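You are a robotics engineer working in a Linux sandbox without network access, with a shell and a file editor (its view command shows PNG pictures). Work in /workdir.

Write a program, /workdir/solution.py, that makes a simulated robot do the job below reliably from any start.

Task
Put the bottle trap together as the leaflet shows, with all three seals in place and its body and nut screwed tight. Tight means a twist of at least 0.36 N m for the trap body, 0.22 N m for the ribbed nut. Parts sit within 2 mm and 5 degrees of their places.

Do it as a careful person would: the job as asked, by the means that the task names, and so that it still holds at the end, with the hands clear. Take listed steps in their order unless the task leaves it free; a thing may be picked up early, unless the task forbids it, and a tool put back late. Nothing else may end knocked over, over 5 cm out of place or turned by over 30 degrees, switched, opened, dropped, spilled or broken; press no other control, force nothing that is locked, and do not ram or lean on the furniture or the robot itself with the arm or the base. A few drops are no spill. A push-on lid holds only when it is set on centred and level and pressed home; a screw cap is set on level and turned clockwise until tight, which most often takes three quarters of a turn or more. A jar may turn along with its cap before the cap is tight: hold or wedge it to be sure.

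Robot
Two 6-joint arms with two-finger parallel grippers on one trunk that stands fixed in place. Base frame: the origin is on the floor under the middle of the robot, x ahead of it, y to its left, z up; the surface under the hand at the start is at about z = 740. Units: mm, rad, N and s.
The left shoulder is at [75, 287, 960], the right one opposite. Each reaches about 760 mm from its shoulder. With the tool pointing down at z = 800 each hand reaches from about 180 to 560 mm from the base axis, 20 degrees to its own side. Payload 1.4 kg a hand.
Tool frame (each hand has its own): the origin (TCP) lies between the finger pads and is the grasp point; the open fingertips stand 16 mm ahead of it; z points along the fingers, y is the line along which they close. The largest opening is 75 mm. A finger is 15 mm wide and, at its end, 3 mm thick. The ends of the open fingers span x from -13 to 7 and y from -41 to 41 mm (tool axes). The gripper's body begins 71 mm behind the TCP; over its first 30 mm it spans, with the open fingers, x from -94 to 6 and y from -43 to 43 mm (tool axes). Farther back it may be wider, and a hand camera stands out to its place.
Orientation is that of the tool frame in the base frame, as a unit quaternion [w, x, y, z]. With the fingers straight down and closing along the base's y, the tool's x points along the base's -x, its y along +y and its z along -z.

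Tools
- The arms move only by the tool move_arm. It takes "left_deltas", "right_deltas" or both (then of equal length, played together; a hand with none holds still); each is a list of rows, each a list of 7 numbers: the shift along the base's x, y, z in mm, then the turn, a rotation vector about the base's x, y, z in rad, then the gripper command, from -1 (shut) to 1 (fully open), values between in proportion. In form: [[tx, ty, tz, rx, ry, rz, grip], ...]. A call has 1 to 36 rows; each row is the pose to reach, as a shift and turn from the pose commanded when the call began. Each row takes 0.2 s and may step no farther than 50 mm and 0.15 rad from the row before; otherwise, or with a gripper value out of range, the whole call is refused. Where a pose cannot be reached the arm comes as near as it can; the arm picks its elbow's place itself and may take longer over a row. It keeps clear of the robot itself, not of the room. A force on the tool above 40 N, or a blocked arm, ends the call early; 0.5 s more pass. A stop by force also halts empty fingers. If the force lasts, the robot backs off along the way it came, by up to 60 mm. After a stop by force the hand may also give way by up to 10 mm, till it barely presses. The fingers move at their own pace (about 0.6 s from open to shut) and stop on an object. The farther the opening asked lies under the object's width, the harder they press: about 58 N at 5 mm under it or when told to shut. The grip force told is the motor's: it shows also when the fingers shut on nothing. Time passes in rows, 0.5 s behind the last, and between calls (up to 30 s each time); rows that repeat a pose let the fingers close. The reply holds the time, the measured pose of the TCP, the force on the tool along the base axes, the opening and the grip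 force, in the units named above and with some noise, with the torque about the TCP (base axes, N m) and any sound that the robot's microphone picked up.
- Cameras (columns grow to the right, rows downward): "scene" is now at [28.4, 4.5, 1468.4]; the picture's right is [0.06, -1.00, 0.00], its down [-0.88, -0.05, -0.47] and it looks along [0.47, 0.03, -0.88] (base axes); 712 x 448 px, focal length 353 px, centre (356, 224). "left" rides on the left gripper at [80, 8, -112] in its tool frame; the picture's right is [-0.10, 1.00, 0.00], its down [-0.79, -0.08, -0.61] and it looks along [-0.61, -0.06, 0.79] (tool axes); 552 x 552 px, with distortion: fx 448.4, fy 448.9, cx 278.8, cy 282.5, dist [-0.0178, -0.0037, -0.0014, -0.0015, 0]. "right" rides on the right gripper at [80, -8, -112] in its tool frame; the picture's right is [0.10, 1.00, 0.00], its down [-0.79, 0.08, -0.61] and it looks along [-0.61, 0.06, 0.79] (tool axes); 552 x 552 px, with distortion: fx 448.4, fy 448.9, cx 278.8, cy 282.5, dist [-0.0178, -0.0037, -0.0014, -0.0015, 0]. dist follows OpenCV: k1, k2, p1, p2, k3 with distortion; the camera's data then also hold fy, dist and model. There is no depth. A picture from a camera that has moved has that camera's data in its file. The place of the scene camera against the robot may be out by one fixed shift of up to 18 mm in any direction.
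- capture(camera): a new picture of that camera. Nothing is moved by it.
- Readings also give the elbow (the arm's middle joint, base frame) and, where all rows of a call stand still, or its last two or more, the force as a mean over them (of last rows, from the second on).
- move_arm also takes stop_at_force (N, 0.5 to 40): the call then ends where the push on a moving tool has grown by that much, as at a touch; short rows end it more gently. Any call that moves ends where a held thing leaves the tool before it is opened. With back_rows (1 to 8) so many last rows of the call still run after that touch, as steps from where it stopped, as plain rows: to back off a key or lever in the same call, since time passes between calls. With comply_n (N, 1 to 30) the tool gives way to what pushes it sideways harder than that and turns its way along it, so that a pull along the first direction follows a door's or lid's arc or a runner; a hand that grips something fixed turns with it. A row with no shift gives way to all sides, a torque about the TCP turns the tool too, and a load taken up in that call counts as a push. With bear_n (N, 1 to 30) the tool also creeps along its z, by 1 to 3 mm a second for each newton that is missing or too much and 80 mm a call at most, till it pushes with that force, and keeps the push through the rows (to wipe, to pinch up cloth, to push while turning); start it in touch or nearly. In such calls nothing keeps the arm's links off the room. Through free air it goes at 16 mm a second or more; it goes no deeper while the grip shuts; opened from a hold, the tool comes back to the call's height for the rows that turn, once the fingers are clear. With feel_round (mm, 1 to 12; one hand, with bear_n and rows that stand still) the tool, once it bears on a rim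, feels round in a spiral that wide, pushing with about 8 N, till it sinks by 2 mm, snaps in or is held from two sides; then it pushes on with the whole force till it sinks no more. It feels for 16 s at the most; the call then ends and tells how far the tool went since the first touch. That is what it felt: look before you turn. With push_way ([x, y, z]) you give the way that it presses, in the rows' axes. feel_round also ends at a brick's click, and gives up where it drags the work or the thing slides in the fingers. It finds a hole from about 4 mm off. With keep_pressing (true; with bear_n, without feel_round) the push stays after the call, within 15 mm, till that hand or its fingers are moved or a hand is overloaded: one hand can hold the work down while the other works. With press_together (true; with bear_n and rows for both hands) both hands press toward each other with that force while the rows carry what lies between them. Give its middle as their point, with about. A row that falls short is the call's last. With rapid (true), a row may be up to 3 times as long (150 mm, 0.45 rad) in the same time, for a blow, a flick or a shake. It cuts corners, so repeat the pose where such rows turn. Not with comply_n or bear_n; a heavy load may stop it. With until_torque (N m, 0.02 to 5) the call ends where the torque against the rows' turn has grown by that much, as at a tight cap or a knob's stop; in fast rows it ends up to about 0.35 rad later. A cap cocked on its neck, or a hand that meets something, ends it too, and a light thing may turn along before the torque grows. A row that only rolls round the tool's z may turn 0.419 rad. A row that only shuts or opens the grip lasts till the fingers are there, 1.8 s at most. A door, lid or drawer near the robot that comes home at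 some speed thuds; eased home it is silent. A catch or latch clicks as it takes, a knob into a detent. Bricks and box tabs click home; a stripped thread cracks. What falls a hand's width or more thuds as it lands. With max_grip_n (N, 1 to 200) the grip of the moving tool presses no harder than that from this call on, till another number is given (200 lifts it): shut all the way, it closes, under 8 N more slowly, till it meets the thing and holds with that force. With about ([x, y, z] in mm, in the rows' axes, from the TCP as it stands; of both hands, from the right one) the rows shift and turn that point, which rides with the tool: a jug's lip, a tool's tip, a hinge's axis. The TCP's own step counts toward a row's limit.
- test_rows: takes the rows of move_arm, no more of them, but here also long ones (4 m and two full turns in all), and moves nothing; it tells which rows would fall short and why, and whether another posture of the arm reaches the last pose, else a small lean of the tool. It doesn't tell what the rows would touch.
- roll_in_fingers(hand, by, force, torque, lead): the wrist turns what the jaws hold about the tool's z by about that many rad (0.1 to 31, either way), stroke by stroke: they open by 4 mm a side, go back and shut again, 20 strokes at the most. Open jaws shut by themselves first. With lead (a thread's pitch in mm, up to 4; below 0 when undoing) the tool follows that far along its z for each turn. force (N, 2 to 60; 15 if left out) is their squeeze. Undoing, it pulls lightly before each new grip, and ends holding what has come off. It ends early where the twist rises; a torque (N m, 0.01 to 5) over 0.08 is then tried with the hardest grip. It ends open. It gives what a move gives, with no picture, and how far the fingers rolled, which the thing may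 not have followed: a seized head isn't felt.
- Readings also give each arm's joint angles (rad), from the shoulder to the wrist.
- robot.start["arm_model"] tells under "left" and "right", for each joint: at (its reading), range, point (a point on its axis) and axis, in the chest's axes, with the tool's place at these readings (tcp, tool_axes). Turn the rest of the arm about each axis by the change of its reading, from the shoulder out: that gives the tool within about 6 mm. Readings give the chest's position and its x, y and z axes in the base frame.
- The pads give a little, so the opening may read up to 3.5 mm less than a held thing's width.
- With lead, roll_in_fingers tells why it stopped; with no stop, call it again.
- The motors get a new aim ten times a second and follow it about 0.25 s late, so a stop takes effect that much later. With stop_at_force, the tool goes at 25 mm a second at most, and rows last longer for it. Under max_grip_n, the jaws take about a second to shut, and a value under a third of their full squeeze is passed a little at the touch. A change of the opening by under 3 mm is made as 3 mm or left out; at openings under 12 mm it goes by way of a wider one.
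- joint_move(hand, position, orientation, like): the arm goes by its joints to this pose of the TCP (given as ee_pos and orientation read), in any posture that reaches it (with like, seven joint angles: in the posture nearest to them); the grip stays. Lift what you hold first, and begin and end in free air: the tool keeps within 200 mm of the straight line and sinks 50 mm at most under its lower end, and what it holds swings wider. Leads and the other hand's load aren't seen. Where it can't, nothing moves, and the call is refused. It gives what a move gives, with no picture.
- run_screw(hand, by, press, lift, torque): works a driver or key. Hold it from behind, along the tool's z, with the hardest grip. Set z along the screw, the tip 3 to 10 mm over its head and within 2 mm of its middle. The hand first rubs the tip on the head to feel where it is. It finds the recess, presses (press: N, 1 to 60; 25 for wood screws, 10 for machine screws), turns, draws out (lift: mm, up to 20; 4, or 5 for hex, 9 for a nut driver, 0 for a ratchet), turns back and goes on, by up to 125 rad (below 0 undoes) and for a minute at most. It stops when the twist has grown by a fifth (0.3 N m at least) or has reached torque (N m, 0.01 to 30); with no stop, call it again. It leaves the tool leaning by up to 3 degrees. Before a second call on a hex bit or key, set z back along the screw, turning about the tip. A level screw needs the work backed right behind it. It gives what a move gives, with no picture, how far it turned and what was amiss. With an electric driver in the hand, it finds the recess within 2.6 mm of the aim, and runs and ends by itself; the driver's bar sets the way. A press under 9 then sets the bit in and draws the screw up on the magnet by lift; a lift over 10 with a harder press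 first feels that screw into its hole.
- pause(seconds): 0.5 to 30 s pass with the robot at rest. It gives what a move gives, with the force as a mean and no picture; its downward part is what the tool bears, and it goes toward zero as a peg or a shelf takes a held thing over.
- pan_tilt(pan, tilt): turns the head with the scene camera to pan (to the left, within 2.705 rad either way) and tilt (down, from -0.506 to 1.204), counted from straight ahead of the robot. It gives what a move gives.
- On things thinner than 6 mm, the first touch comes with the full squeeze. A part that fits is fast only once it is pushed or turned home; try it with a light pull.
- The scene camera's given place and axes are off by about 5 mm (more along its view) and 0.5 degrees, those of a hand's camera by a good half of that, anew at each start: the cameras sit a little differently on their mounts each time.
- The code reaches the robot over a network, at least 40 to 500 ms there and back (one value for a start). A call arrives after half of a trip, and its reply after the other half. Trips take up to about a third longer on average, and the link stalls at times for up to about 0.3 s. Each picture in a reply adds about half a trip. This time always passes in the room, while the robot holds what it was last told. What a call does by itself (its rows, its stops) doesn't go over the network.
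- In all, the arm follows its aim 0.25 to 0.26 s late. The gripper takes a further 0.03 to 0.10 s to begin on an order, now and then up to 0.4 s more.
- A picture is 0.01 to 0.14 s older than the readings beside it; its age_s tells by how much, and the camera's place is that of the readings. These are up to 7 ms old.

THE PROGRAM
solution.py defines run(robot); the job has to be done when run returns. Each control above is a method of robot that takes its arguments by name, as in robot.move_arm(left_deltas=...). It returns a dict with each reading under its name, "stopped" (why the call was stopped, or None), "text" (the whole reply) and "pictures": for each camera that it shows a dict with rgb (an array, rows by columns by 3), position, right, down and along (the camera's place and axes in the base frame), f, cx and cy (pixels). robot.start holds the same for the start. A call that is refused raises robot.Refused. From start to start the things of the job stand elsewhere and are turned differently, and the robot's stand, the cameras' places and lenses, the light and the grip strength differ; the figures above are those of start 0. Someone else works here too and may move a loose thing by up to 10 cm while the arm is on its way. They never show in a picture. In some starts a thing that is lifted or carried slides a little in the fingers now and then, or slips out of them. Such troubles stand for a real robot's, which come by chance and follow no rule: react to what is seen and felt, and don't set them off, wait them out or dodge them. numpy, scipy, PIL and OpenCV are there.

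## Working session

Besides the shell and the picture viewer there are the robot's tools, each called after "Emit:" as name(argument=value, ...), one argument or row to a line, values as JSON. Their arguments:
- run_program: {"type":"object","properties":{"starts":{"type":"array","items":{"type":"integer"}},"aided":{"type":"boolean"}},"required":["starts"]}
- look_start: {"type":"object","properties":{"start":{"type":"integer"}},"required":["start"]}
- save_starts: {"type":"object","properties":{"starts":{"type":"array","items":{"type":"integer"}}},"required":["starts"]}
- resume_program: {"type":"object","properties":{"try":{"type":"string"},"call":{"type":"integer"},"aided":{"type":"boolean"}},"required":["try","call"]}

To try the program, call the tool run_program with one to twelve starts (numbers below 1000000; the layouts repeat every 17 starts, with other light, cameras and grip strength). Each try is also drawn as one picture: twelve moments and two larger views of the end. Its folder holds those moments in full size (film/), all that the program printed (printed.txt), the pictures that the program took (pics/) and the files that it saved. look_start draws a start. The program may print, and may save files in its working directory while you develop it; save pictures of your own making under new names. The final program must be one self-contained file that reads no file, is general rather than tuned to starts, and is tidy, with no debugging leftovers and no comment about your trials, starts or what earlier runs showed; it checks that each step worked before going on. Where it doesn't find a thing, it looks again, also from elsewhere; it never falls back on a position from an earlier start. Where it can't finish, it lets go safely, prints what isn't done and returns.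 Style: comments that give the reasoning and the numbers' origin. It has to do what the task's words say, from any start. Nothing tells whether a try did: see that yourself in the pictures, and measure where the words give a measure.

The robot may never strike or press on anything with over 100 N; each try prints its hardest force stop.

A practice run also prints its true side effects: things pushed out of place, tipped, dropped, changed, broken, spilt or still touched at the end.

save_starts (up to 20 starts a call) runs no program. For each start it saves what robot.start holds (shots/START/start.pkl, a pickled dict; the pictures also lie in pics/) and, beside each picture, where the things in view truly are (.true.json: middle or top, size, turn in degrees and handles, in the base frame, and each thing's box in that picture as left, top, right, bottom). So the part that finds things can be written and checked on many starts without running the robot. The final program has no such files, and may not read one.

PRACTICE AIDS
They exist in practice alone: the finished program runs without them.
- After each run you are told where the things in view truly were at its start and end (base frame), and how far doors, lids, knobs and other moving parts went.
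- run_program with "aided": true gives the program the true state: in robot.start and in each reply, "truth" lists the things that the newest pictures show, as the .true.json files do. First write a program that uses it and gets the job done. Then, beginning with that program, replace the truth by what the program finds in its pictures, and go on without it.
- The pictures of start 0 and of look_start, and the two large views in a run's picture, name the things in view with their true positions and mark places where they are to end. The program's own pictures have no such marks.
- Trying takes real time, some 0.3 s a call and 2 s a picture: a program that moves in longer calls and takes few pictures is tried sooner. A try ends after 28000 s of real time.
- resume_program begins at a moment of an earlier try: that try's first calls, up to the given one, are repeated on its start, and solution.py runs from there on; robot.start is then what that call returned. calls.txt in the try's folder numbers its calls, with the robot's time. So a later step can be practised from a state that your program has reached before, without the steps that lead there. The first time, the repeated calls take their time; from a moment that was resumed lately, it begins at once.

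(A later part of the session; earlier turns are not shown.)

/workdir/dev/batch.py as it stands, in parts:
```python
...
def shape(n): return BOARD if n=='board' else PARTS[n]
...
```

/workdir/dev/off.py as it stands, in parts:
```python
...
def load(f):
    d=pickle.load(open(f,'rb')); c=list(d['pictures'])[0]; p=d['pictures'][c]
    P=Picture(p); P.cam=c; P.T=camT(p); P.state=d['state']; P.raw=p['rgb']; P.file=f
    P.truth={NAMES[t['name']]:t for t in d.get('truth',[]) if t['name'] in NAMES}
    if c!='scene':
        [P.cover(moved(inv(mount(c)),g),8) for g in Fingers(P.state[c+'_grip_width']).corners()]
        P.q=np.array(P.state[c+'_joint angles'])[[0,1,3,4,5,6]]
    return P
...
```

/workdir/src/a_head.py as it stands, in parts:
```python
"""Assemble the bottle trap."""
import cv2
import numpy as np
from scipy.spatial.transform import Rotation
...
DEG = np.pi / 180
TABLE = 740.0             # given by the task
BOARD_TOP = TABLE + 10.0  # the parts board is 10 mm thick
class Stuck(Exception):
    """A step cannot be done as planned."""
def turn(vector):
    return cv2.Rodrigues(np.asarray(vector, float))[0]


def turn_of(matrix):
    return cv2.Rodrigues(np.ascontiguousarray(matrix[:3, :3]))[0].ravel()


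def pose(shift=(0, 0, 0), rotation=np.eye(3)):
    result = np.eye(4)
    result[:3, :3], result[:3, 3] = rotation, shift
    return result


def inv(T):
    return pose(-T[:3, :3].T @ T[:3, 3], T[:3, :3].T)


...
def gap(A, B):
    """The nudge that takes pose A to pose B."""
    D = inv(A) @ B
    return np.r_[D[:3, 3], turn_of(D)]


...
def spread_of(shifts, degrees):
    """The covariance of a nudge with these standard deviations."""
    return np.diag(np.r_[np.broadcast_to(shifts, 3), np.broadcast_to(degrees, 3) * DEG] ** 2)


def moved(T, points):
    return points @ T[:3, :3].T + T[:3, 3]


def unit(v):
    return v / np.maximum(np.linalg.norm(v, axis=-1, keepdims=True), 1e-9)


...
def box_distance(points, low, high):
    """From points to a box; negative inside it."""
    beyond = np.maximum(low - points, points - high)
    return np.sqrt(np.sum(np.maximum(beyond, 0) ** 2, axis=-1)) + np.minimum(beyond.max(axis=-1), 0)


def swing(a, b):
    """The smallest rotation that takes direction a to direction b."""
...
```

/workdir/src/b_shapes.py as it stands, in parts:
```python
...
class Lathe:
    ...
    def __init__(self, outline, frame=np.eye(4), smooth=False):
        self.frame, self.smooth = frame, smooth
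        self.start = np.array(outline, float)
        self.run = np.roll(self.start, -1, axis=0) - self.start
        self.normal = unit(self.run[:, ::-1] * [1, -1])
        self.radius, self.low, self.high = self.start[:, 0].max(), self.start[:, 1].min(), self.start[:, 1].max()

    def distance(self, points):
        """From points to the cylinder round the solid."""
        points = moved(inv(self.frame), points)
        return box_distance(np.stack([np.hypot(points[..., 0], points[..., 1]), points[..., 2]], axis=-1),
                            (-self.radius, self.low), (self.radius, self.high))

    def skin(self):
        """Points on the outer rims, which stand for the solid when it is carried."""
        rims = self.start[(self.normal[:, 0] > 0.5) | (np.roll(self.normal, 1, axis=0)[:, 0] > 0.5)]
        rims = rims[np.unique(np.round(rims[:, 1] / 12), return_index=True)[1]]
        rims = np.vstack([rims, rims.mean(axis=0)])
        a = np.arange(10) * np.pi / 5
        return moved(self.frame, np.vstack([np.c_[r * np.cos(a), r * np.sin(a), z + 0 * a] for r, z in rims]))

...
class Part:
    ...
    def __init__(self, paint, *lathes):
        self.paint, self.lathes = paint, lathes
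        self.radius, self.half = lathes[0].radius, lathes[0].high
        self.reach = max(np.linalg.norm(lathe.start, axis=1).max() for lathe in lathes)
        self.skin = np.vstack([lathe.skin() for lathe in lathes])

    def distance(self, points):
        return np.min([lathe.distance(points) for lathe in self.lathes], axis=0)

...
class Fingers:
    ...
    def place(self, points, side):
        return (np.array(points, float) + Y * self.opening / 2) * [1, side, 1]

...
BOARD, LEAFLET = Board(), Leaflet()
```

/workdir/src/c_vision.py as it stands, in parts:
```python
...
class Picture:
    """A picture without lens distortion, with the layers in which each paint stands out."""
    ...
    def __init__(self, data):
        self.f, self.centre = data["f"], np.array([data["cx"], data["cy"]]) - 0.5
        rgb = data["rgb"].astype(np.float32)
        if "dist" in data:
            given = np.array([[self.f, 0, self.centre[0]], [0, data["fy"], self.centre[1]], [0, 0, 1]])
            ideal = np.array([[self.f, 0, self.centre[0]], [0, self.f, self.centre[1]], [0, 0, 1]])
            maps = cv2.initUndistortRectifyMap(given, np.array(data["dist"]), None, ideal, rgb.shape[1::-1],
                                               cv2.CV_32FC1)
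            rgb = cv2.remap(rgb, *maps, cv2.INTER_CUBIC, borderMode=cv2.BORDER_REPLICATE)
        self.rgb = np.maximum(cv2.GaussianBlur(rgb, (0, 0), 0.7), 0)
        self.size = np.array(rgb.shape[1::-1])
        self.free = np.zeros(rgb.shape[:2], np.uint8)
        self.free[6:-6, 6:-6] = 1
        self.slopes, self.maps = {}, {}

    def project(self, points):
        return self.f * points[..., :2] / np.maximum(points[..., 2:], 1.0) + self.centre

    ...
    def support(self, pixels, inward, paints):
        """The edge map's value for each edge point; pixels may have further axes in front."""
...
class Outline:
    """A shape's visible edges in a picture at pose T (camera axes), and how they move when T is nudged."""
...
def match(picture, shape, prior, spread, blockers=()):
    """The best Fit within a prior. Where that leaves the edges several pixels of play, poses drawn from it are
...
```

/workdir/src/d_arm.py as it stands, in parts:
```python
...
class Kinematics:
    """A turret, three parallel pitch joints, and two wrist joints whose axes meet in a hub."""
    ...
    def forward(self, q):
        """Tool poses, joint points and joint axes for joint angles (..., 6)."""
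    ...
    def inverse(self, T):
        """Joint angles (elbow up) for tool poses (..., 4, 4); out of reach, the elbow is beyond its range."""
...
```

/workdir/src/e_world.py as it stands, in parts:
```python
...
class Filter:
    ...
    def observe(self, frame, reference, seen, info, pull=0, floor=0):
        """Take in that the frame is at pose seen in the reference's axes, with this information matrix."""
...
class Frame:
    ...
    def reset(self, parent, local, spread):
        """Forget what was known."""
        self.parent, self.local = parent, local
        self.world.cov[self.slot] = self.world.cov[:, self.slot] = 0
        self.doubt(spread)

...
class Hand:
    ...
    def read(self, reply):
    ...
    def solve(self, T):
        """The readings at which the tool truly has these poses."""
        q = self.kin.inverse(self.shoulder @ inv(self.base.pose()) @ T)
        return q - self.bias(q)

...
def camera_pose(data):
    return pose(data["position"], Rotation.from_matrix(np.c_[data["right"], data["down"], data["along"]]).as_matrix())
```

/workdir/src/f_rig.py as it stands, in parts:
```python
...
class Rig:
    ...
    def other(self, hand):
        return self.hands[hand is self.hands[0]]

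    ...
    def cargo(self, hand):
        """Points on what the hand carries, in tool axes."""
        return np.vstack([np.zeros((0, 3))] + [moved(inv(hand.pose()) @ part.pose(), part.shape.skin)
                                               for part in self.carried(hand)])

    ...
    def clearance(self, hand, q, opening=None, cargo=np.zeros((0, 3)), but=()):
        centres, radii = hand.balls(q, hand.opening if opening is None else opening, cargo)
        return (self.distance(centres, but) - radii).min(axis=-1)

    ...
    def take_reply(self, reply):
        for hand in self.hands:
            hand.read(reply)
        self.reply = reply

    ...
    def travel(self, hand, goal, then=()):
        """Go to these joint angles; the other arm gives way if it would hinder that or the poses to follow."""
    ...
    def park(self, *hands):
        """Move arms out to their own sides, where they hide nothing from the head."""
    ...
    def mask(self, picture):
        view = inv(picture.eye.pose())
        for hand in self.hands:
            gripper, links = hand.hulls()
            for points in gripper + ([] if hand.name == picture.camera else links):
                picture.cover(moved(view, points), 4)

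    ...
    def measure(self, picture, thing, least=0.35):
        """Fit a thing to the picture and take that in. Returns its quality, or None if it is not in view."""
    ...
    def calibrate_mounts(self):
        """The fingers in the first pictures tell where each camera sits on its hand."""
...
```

```bash
cd /workdir; python - <<'EOF'
s=open('src/b_shapes.py').read()
i=s.index('        """From points to the cylinder round'); j=s.index("    def skin(")
s=s[:i]+'''        """From points to the surface."""
        points = moved(inv(self.frame), points)
        away = np.stack([np.hypot(points[..., 0], points[..., 1]), points[..., 2]], axis=-1)[..., None, :] - self.start
        share = np.clip(np.sum(away * self.run, axis=-1) / np.sum(self.run ** 2, axis=-1), 0, 1)
        return np.sqrt(np.sum((away - share[..., None] * self.run) ** 2, axis=-1).min(axis=-1))

'''+s[j:]
s=s.replace('''        self.radius, self.low, self.high = self.start[:, 0].max(), self.start[:, 1].min(), self.start[:, 1].max()
''','').replace("lathes[0].radius, lathes[0].high","lathes[0].start.max(axis=0)")
open('src/b_shapes.py','w').write(s)
EOF
cat > src/g_find.py <<'EOF'
# ---------------------------------------------------------------------------------------------------------------
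# Finding things whose places are not known.

def yaws(count):
    return [turn(Z * 2 * np.pi * k / count) for k in range(count)]


def level_spread(T, across, height, tilt, yaw):
    """A spread given in level axes at T's origin, as one in T's own axes."""
    R = np.kron(np.eye(2), T[:3, :3].T)
    return R @ spread_of((across, across, height), (tilt, tilt, yaw)) @ R.T


def sweep(picture, view, shape, start, offsets):
    """Slide a shape's edges from pose start over these level offsets. Returns the best score and its pose."""
    outline = Outline(picture, shape, view @ start, cropped=False)
    few = slice(None, None, len(outline.pixels) // 70 + 1)
    if len(outline.pixels) < 12:
        return 0.0, start
    pixels = outline.pixels[few] + np.moveaxis(outline.flow[few, :, :3] @ (offsets @ start[:3, :3]).T, 2, 0)
    scores = picture.support(pixels, outline.inward[few], outline.paints[few]).mean(axis=1)
    return float(scores.max()), pose(offsets[scores.argmax()]) @ start


def grid(half_x, half_y, step):
    xs, ys = (np.arange(-(half // step), half // step + 1) * step for half in (half_x, half_y))
    return np.array([(x, y, 0.0) for x in xs for y in ys])


class Finder(Rig):
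    RAY = unit(np.array([0, -0.27, 1]))  # in a hand's picture, the direction that its fingers leave freest

    def viewpoint(self, hand, target, distance, wish, keep_off=None):
        """Joint angles from which the hand's camera sees the target, from about the direction wished."""
        cameras = [pose(target, around @ turn(Y * (np.pi - slant * DEG)) @ roll) @ pose(-distance * Z, swing(self.RAY, Z))
                   for around in yaws(16) for slant in (12, 25, 38, 50, 62, 74) for roll in yaws(12)]
        cameras = np.array(cameras)
        q = hand.solve(cameras @ inv(hand.eye.local))
        leeway = hand.kin.leeway(q)
        q, eyes, leeway = q[leeway > 0.03], cameras[leeway > 0.03, :3, 3], leeway[leeway > 0.03]
        room = self.clearance(hand, q, cargo=self.cargo(hand))
        if keep_off is not None:
            room = np.minimum(room, keep_off(q))
        sight = target + np.linspace(55 / distance, 0.6, 8)[:, None, None] * (eyes - target)
        score = (unit(eyes - target) @ unit(wish) + np.minimum(leeway, 0.2) + np.minimum(room, 40) / 200
                 - 0.04 * np.linalg.norm(q - hand.q, axis=1) + np.minimum(self.distance(sight).min(axis=0), 25) / 50)
        if not (room > 20).any():
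            raise Stuck("the %s camera cannot be brought there" % hand.name)
        return q[np.argmax(np.where(room > 20, score, -np.inf))]

    def overview(self, pan=0.0):
        """A picture from the head, with the arms out of the way."""
        self.park(*self.hands)
        self.take_reply(self.robot.pan_tilt(pan=pan, tilt=1.1))
        data = self.robot.capture(camera="scene")["pictures"]["scene"]
        # The task gives this camera's place as off by up to 18 + 5 mm and half a degree.
        self.eyes["scene"].reset(GROUND, camera_pose(data), spread_of(10, 0.5))
        picture = Picture(data)
        picture.camera, picture.eye = "scene", self.eyes["scene"]
        self.mask(picture)
        return picture

    def adopt(self, picture, thing, starts, spread):
        """Take the best fit from these poses, with a loose prior, as the thing's place."""
        view = inv(picture.eye.pose())
        fit = max((match(picture, thing.shape, view @ T, spread) for T in starts), key=lambda fit: fit.quality)
        if fit.quality > 0.3:
            found = picture.eye.pose() @ fit.pose
            thing.reset(GROUND, pose(np.r_[found[:2, 3], starts[0][2, 3]], swing(found[:3, 2], Z) @ found[:3, :3]), spread)
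            self.world.observe(thing, picture.eye, fit.pose, fit.info, fit.pull, spread_of(1, 0.3))
            thing.known = True

    def find_board(self, picture):
        """The board is the large brown patch. The rails tell which way round it lies."""
        camera = picture.eye.pose()
        tint = np.log((picture.rgb[..., 0] + 8) / (picture.rgb[..., 2] + 8))
        brown = cv2.morphologyEx(np.uint8(tint - np.median(tint) > 0.3), cv2.MORPH_OPEN, np.ones((3, 3)))
        v, u = np.nonzero(brown)
        rays = np.c_[(np.c_[u, v] - picture.centre) / picture.f, np.ones(len(u))] @ camera[:3, :3].T
        points = camera[:3, 3] + rays * (BOARD_TOP - camera[2, 3]) / rays[:, 2:]
        labels = cv2.connectedComponents(brown)[1][v, u]
        near = np.hypot(points[:, 0] - 400, points[:, 1]) < 350  # where both arms can work
        if near.sum() > 1000:
            patch = np.float32(points[labels == np.bincount(labels[near]).argmax(), :2])
            middle, (width, height), degrees = cv2.minAreaRect(patch)
            starts = [pose((*middle, BOARD_TOP), turn(Z * (degrees + 90 * (width < height) + flip) * DEG))
                      for flip in (0, 180)]
            self.adopt(picture, self.board, starts, spread_of((14, 14, 0.1), (0.03, 0.03, 1.5)))

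    def find_leaflet(self, picture):
        """It stands behind the board, about facing it."""
        view = inv(picture.eye.pose())
        tries = [sweep(picture, view, LEAFLET, self.board.pose() @ pose((x, y, TABLE - BOARD_TOP), turn(Z * yaw * DEG)),
                       grid(30, 30, 5)) for x in range(-120, 121, 60) for y in (190, 250, 310) for yaw in range(-18, 19, 2)]
        best = max(tries, key=lambda found: found[0])[1]
        self.adopt(picture, self.leaflet, [best], spread_of((8, 8, 0.5), (0.5, 0.1, 1.5)))

    def floor_under(self, point):
        inside = box_distance(moved(inv(self.board.pose()), point)[..., :2], -BOARD.HALF, BOARD.HALF) < 0
        return np.where(inside, BOARD_TOP, TABLE)

    def attitudes(self, part):
        """Lists of ways in which the part may lie, the likeliest first."""
        quarter, half = turn(X * np.pi / 2), turn(X * np.pi)
        if part.name == "body":
            return [[R @ quarter @ side for R in yaws(24) for side in yaws(2)], yaws(18), [R @ half for R in yaws(18)]]
        leaning = [R @ turn(X * 18 * DEG) for R in yaws(6)]  # with one side on the board's edge or a rail
        lying = [R @ quarter for R in yaws(24)]
        if part.name in ("tube", "pipe"):
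            return [[np.eye(3)], lying, [half]]
        return [[np.eye(3)], leaning, [half] + [R @ half for R in leaning] + (lying if part.shape.paint == "plain" else [])]

    def search(self, picture, part, turns, near=None):
        """The best places for a part in a picture, as (score, pose, Fit), best first."""
        view = inv(picture.eye.pose())
        tiles = moved(self.board.pose(), grid(360, 200, 90) + 10 * Y)
        if near is not None:
            tiles = near + grid(100, 100, 90)
        pixels = picture.project(moved(view, tiles))
        tiles = tiles[np.all((pixels > -30) & (pixels < picture.size + 30), axis=1)]
        found = []
        for tile in tiles:
            for R in turns:
                height = self.floor_under(tile) - (part.shape.skin @ R[2]).min()
                found.append(sweep(picture.coarse(), view, part.shape, pose((*tile[:2], height), R), grid(45, 45, 5)))
        chosen, blockers = [], self.blockers(picture, part)
        for score, T in sorted(found, key=lambda hit: -hit[0]):
            taken = [other for other in self.parts.values() if other.known and other is not part
                     and np.linalg.norm((other.pose() - T)[:3, 3]) < 25]
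            if len(chosen) < 5 and not taken and self.distance(T[None, :3, 3], self.parts.values())[0] > 0 and not any(
                    np.linalg.norm((T - other)[:3, 3]) < 15 and T[:3, 2] @ other[:3, 2] > 0.9 for other in chosen):
                chosen.append(T)
        fits = [match(picture, part.shape, view @ T, level_spread(T, 4, 5, 5, 5), blockers) for T in chosen]
        return sorted(((fit.quality * min(1, fit.share / 0.7) ** 0.5, picture.eye.pose() @ fit.pose, fit) for fit in fits),
                      key=lambda hit: -hit[0])

    def begin(self):
        """Find the board and the leaflet from the head."""
        self.calibrate_mounts()
        for pan in (0.0, 0.3, -0.3):
            picture = self.overview(pan)
            if not self.board.known:
                self.find_board(picture)
            if self.board.known and not self.leaflet.known:
                self.find_leaflet(picture)
            if self.leaflet.known:
                return picture
        raise Stuck("the board and its leaflet were not found")

    def tour(self):
        """Pictures of the board and its margins, sector by sector, each from the nearer hand."""
        for x, y in ((210, -90), (210, 90), (0, 90), (0, -100), (-210, -90), (-210, 90)):
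            target = moved(self.board.pose(), np.array([x, y, 10.0]))
            hand = self.hands[bool(target[1] < 0)]
            self.travel(hand, self.viewpoint(hand, target, 340, Z - 0.3 * X))
            picture = self.picture(hand.name)
            self.mask(picture)
            if self.measure(picture, self.board, 0.3):
                yield picture


EOF
python - <<'EOF'
s=open('/workdir/src/c_vision.py').read()
s=s.replace('''    def project(self, points):''','''    def coarse(self):
        """A copy at half size, in which edges are found from farther off."""
        if self.small is None:
            self.small = copy.copy(self)
            self.small.f, self.small.centre, self.small.size = self.f / 2, self.centre / 2 - 0.25, self.size // 2
            self.small.rgb = cv2.resize(self.rgb, tuple(self.small.size), interpolation=cv2.INTER_AREA)
            self.small.free, self.small.slopes, self.small.maps = self.free[::2, ::2], {}, {}
        return self.small

    def project(self, points):''').replace("self.slopes, self.maps = {}, {}\n\n    def coarse","self.slopes, self.maps, self.small = {}, {}, None\n\n    def coarse")
open('/workdir/src/c_vision.py','w').write(s)
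s=open('/workdir/src/a_head.py').read()
s=s.replace("import cv2\n","import copy\n\nimport cv2\n")
open('/workdir/src/a_head.py','w').write(s)
EOF
cat > dev/devlib.py <<'EOF'

# ---- development only
import pickle,time,os,traceback
np.set_printoptions(precision=1,suppress=True,linewidth=200)
NAMES={'trap cup':'cup','cup seal':'seal','trap body':'body','dip tube':'tube','cone washer':'cone','ribbed nut':'nut','inlet pipe':'pipe','flat washer':'washer','trap parts board':'board'}
SS=np.array([1,1,1,DEG,DEG,DEG])
class Recorder:
    def __init__(s,robot,limit=900,keep=True):
        s.r=robot; s.start=robot.start; s.n=0; s.limit=limit; s.truth={}; s.t=0; s.t0=time.time(); s.keep=keep; s.Refused=robot.Refused
        s.note('start',{},robot.start)
    def note(s,name,kw,r):
        s.t=r.get('time_s',s.t)
        for t in r.get('truth',[]):
            if t['name'] in NAMES: s.truth[NAMES[t['name']]]=dict(t,n=s.n)
        if s.keep:
            with open('replies.pkl','ab') as f: pickle.dump((name,kw,dict(r)),f)
        ex=[l for l in r.get('text','').split('\n') if l and not l.startswith(('left_','right_','chest','head','time_s','left joints','right joints'))]
        if ex and name not in('capture','start'): print('   TEXT',s.n,ex)
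    def __getattr__(s,name):
        if name.startswith('__') or name=='r': raise AttributeError(name)
        def call(**kw):
            s.n+=1
            if s.n>s.limit: raise SystemExit('too many calls')
            r=getattr(s.r,name)(**kw); s.note(name,kw,r); return r
        return call
def say(rig,*a): print('[%d %.0f/%.0f]'%(rig.robot.n,rig.robot.t,time.time()-rig.robot.t0),*a,flush=True)
EOF
cat > dev/mk.sh <<'EOF'
#!/bin/bash
# build solution.py from the sources plus an experiment
cd /workdir; cat src/*.py dev/devlib.py "$@" > solution.py; python -c "import ast;ast.parse(open('solution.py').read())"
EOF
chmod +x dev/mk.sh
cat > dev/x1.py <<'EOF'
def run(robot):
    rig=Finder(Recorder(robot,60))
    rig.begin()
    say(rig,'board',rig.board.pose()[:3,3],rig.robot.truth['board'],'leaf',gap(rig.board.pose(),rig.leaflet.pose())/SS)
    for p in rig.tour():
        h=rig.hands[p.camera=='right']
        say(rig,p.camera,h.pose()[:3,3],h.pose()[:3,2]*10,h.errors[:6]/DEG,h.leads/DEG*10)
EOF
cat > dev/fake.py <<'EOF'
# a kinematic stand-in for the robot: no pictures beyond the start's
import pickle
class Fake:
    class Refused(Exception): pass
    def __init__(s,k):
        s.start=pickle.load(open(f'/workdir/shots/{k}/start.pkl','rb')); s.last=dict(s.start)
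        s.kin={h:Kinematics(s.start['arm_model'][h],np.array([0,0,960.])) for h in('left','right')}
        s.cmd={h:s.kin[h].forward(np.array(s.start[h+'_joint angles'])[JOINTS])[0] for h in s.kin}; s.t=0
    def move_arm(s,**kw):
        s.last=dict(s.last,stopped=None,text='')
        for h in s.kin:
            if h+'_deltas' in kw:
                rows=np.array(kw[h+'_deltas']); assert len(rows)<=36
                d=np.diff(np.vstack([np.zeros(7),rows]),axis=0)
                assert np.linalg.norm(d[:,:3],axis=1).max()<=50
                Rs=[np.eye(3)]+[turn(r[3:6]) for r in rows]
                assert max(np.linalg.norm(turn_of(b@a.T)) for a,b in zip(Rs,Rs[1:]))<.15
                T=s.cmd[h]; s.cmd[h]=pose(T[:3,3]+rows[-1,:3],Rs[-1]@T[:3,:3])
                q=np.zeros(7); q[JOINTS]=s.kin[h].inverse(s.cmd[h]); s.last[h+'_joint angles']=q.tolist(); n=len(rows)
                s.last[h+'_grip_width']=37.5*(rows[-1,6]+1)
        s.t+=n*.2+.9; s.last['time_s']=s.t
        return s.last
    def pan_tilt(s,**kw): return s.last
    def capture(s,camera): return {'pictures':{camera:s.start['pictures'][camera]}}
EOF
dev/mk.sh dev/x1.py; mkdir -p /tmp/w; cd /tmp/w; cat > t.py <<'EOF'
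exec(open('/workdir/solution.py').read()); exec(open('/workdir/dev/fake.py').read())
import json
for k in range(0,17,4):
    rig=Finder(Recorder(Fake(k),60,False))
    p=rig.overview(); t=time.time(); rig.find_board(p)
    b=[t for t in json.load(open(f'/workdir/shots/{k}/pics/000_scene.true.json'))['things'] if 'board' in t['name']][0]
    print(k,rig.board.known,rig.board.pose()[:3,3],turn_of(rig.board.pose())/DEG,b['centre'],b['yaw'],time.time()-t)
    rig.board.reset(GROUND,pose(b['centre'][:2]+[750],turn(Z*b['yaw']*DEG)),spread_of(1,1)); rig.board.known=True
    rig.find_leaflet(p); print(rig.leaflet.known,gap(rig.board.pose(),rig.leaflet.pose())/SS,time.time()-t)
    rig.measure=lambda *a: 1
    for p in rig.tour():
        h=rig.hands[p.camera=='right']; say(rig,p.camera,h.pose()[:3,3],h.pose()[:3,2]*10,h.q)
EOF
python t.py
```

```text
0 True [439.2  60.4 750. ] [ -0.  -0. -85.] [434.0, 66.0, 752.0] -85.0 0.2504599094390869
True [-22.1 254.4 -10.1   0.6   0.   -7.4] 0.7470653057098389
[5 5/1] right [ 310.5 -172.1  959.4] [  0.4   0.1 -10. ] [0.5 0.2 1.7 1.2 1.6 0.2]
[7 8/1] right [ 480.  -151.3  957.5] [ 0.9  1.9 -9.8] [0.2 0.7 1.  1.3 1.4 0.8]
[10 15/1] left [423.   44.5 940. ] [ 5.7  3.3 -7.5] [ 0.9  0.7  1.4  1.   2.3 -1. ]
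[12 18/1] left [254.8  61.3 954.4] [ 3.2  2.3 -9.2] [ 1.1  0.3  1.6  1.3  2.  -0.1]
[14 20/1] left [283.6 237.  962.4] [ 1.9  3.9 -9. ] [ 0.7  0.   2.   1.2  2.  -0.7]
[16 22/1] left [419.7 251.9 947.2] [ 3.9  3.9 -8.4] [ 0.5  0.2  1.9  0.8  2.1 -1. ]
4 True [465.2  70.6 750. ] [  0.   -0.  -94.1] [451.0, 81.0, 752.0] -94.0 0.19217205047607422
True [106.3 235.3 -10.    0.8  -0.   -1.4] 0.6805069446563721
[5 5/1] right [ 289.5 -120.2  959.2] [  0.5  -0.  -10. ] [0.6 0.2 1.7 1.2 1.6 0.7]
[7 8/1] right [ 464.1 -150.1  957.6] [ 0.8  1.9 -9.8] [0.2 0.6 1.1 1.3 1.4 0.8]
[10 17/1] left [440.9  45.5 939.8] [ 5.7  3.3 -7.5] [ 0.9  0.7  1.3  1.   2.3 -1.1]
[12 19/1] left [298.6  76.3 962.2] [ 3.2  2.8 -9. ] [ 1.1  0.4  1.6  1.3  2.  -0.7]
[14 22/1] left [347.4 270.9 965.3] [ 0.   3.3 -9.4] [ 0.4  0.3  1.6  1.3  1.9 -0.5]
[16 24/2] left [484.5 258.3 953. ] [ 2.2  3.4 -9.2] [ 0.3  0.6  1.2  1.2  2.  -0.6]
8 True [ 333.3 -120.8  750. ] [  0.   -0.  -90.1] [334.0, -110.0, 752.0] -90.0 0.2233138084411621
True [ 12.8 232.3 -10.1   0.6  -0.   -1.7] 0.7125396728515625
[5 5/1] right [ 222.4 -311.9  967.1] [-0.4 -2.3 -9.7] [ 0.3 -0.2  2.1  1.3  1.8 -0.5]
[7 8/1] right [ 352.5 -292.1  953.2] [ 2.2 -3.3 -9.2] [ 0.3  0.1  1.9  1.   2.  -0.6]
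[9 11/1] right [365.7 -82.8 958.1] [ 3.8 -3.4 -8.6] [ 0.9  0.5  1.5  1.2  2.1 -1. ]
[11 13/1] right [ 211.4 -120.3  967.4] [ 1.2 -2.  -9.7] [ 1.1  0.1  1.8  1.3  1.8 -0.5]
[13 16/1] left [236.1 119.3 967.8] [-2.  -1.3 -9.7] [0.5 0.1 1.8 1.3 1.4 0.7]
[15 18/1] left [361.3 117.5 956.4] [ 0.8 -1.9 -9.8] [0.4 0.3 1.7 1.1 1.4 1. ]
12 False [0. 0. 0.] [0. 0. 0.] [454.0, 14.0, 752.0] -82.0 0.2334432601928711
True [ 20.7 224.2 -10.   -0.6   0.1 -11.3] 0.6998927593231201
[5 5/1] right [ 336.4 -205.9  959. ] [  0.4  -0.  -10. ] [0.3 0.2 1.7 1.2 1.6 0.4]
[7 8/1] right [ 500.3 -208.1  952.8] [ 2.2  3.4 -9.2] [-0.   0.5  1.3  1.   1.2  1.1]
[9 13/1] left [474.4   9.5 955.8] [ 5.2  1.9 -8.3] [ 0.9  0.7  1.2  1.   2.1 -1.7]
[11 16/1] left [317.2  16.8 965.6] [ 3.1  1.3 -9.4] [ 1.1  0.4  1.4  1.2  1.9 -1. ]
[13 18/1] left [291.6 180.3 962.7] [ 1.9  3.9 -9. ] [ 0.8  0.2  1.8  1.3  2.  -0.6]
[15 20/1] left [427.6 203.7 946.7] [ 3.9  3.9 -8.3] [ 0.6  0.4  1.7  0.9  2.1 -0.9]
16 True [326.5   0.3 750. ] [  0.   -0.  -90.5] [344.0, 2.0, 752.0] -91.0 0.18334364891052246
True [-113.1  208.9  -10.1    0.3    0.     6.1] 0.6464724540710449
[5 5/1] right [ 233.9 -221.8  965.4] [-1.4  1.9 -9.7] [ 0.1 -0.1  2.   1.3  1.4  0.7]
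[7 7/1] right [ 370.1 -227.2  957.9] [ 0.9  1.9 -9.8] [0.1 0.2 1.7 1.1 1.4 0.6]
[9 12/1] left [369.2  -5.2 957.9] [ 4.8  1.6 -8.6] [ 1.1  0.5  1.4  1.1  2.1 -1.3]
[11 18/1] left [235.1  25.3 968.8] [-2.  -1.3 -9.7] [0.8 0.3 1.6 1.3 1.3 1. ]
[13 20/1] left [241.2 230.3 967.9] [-1.3 -1.9 -9.7] [ 0.1 -0.1  2.   1.3  1.4  0.6]
[15 22/1] left [377.8 227.  958.5] [ 0.9 -1.9 -9.8] [0.1 0.2 1.7 1.1 1.4 0.6]
```

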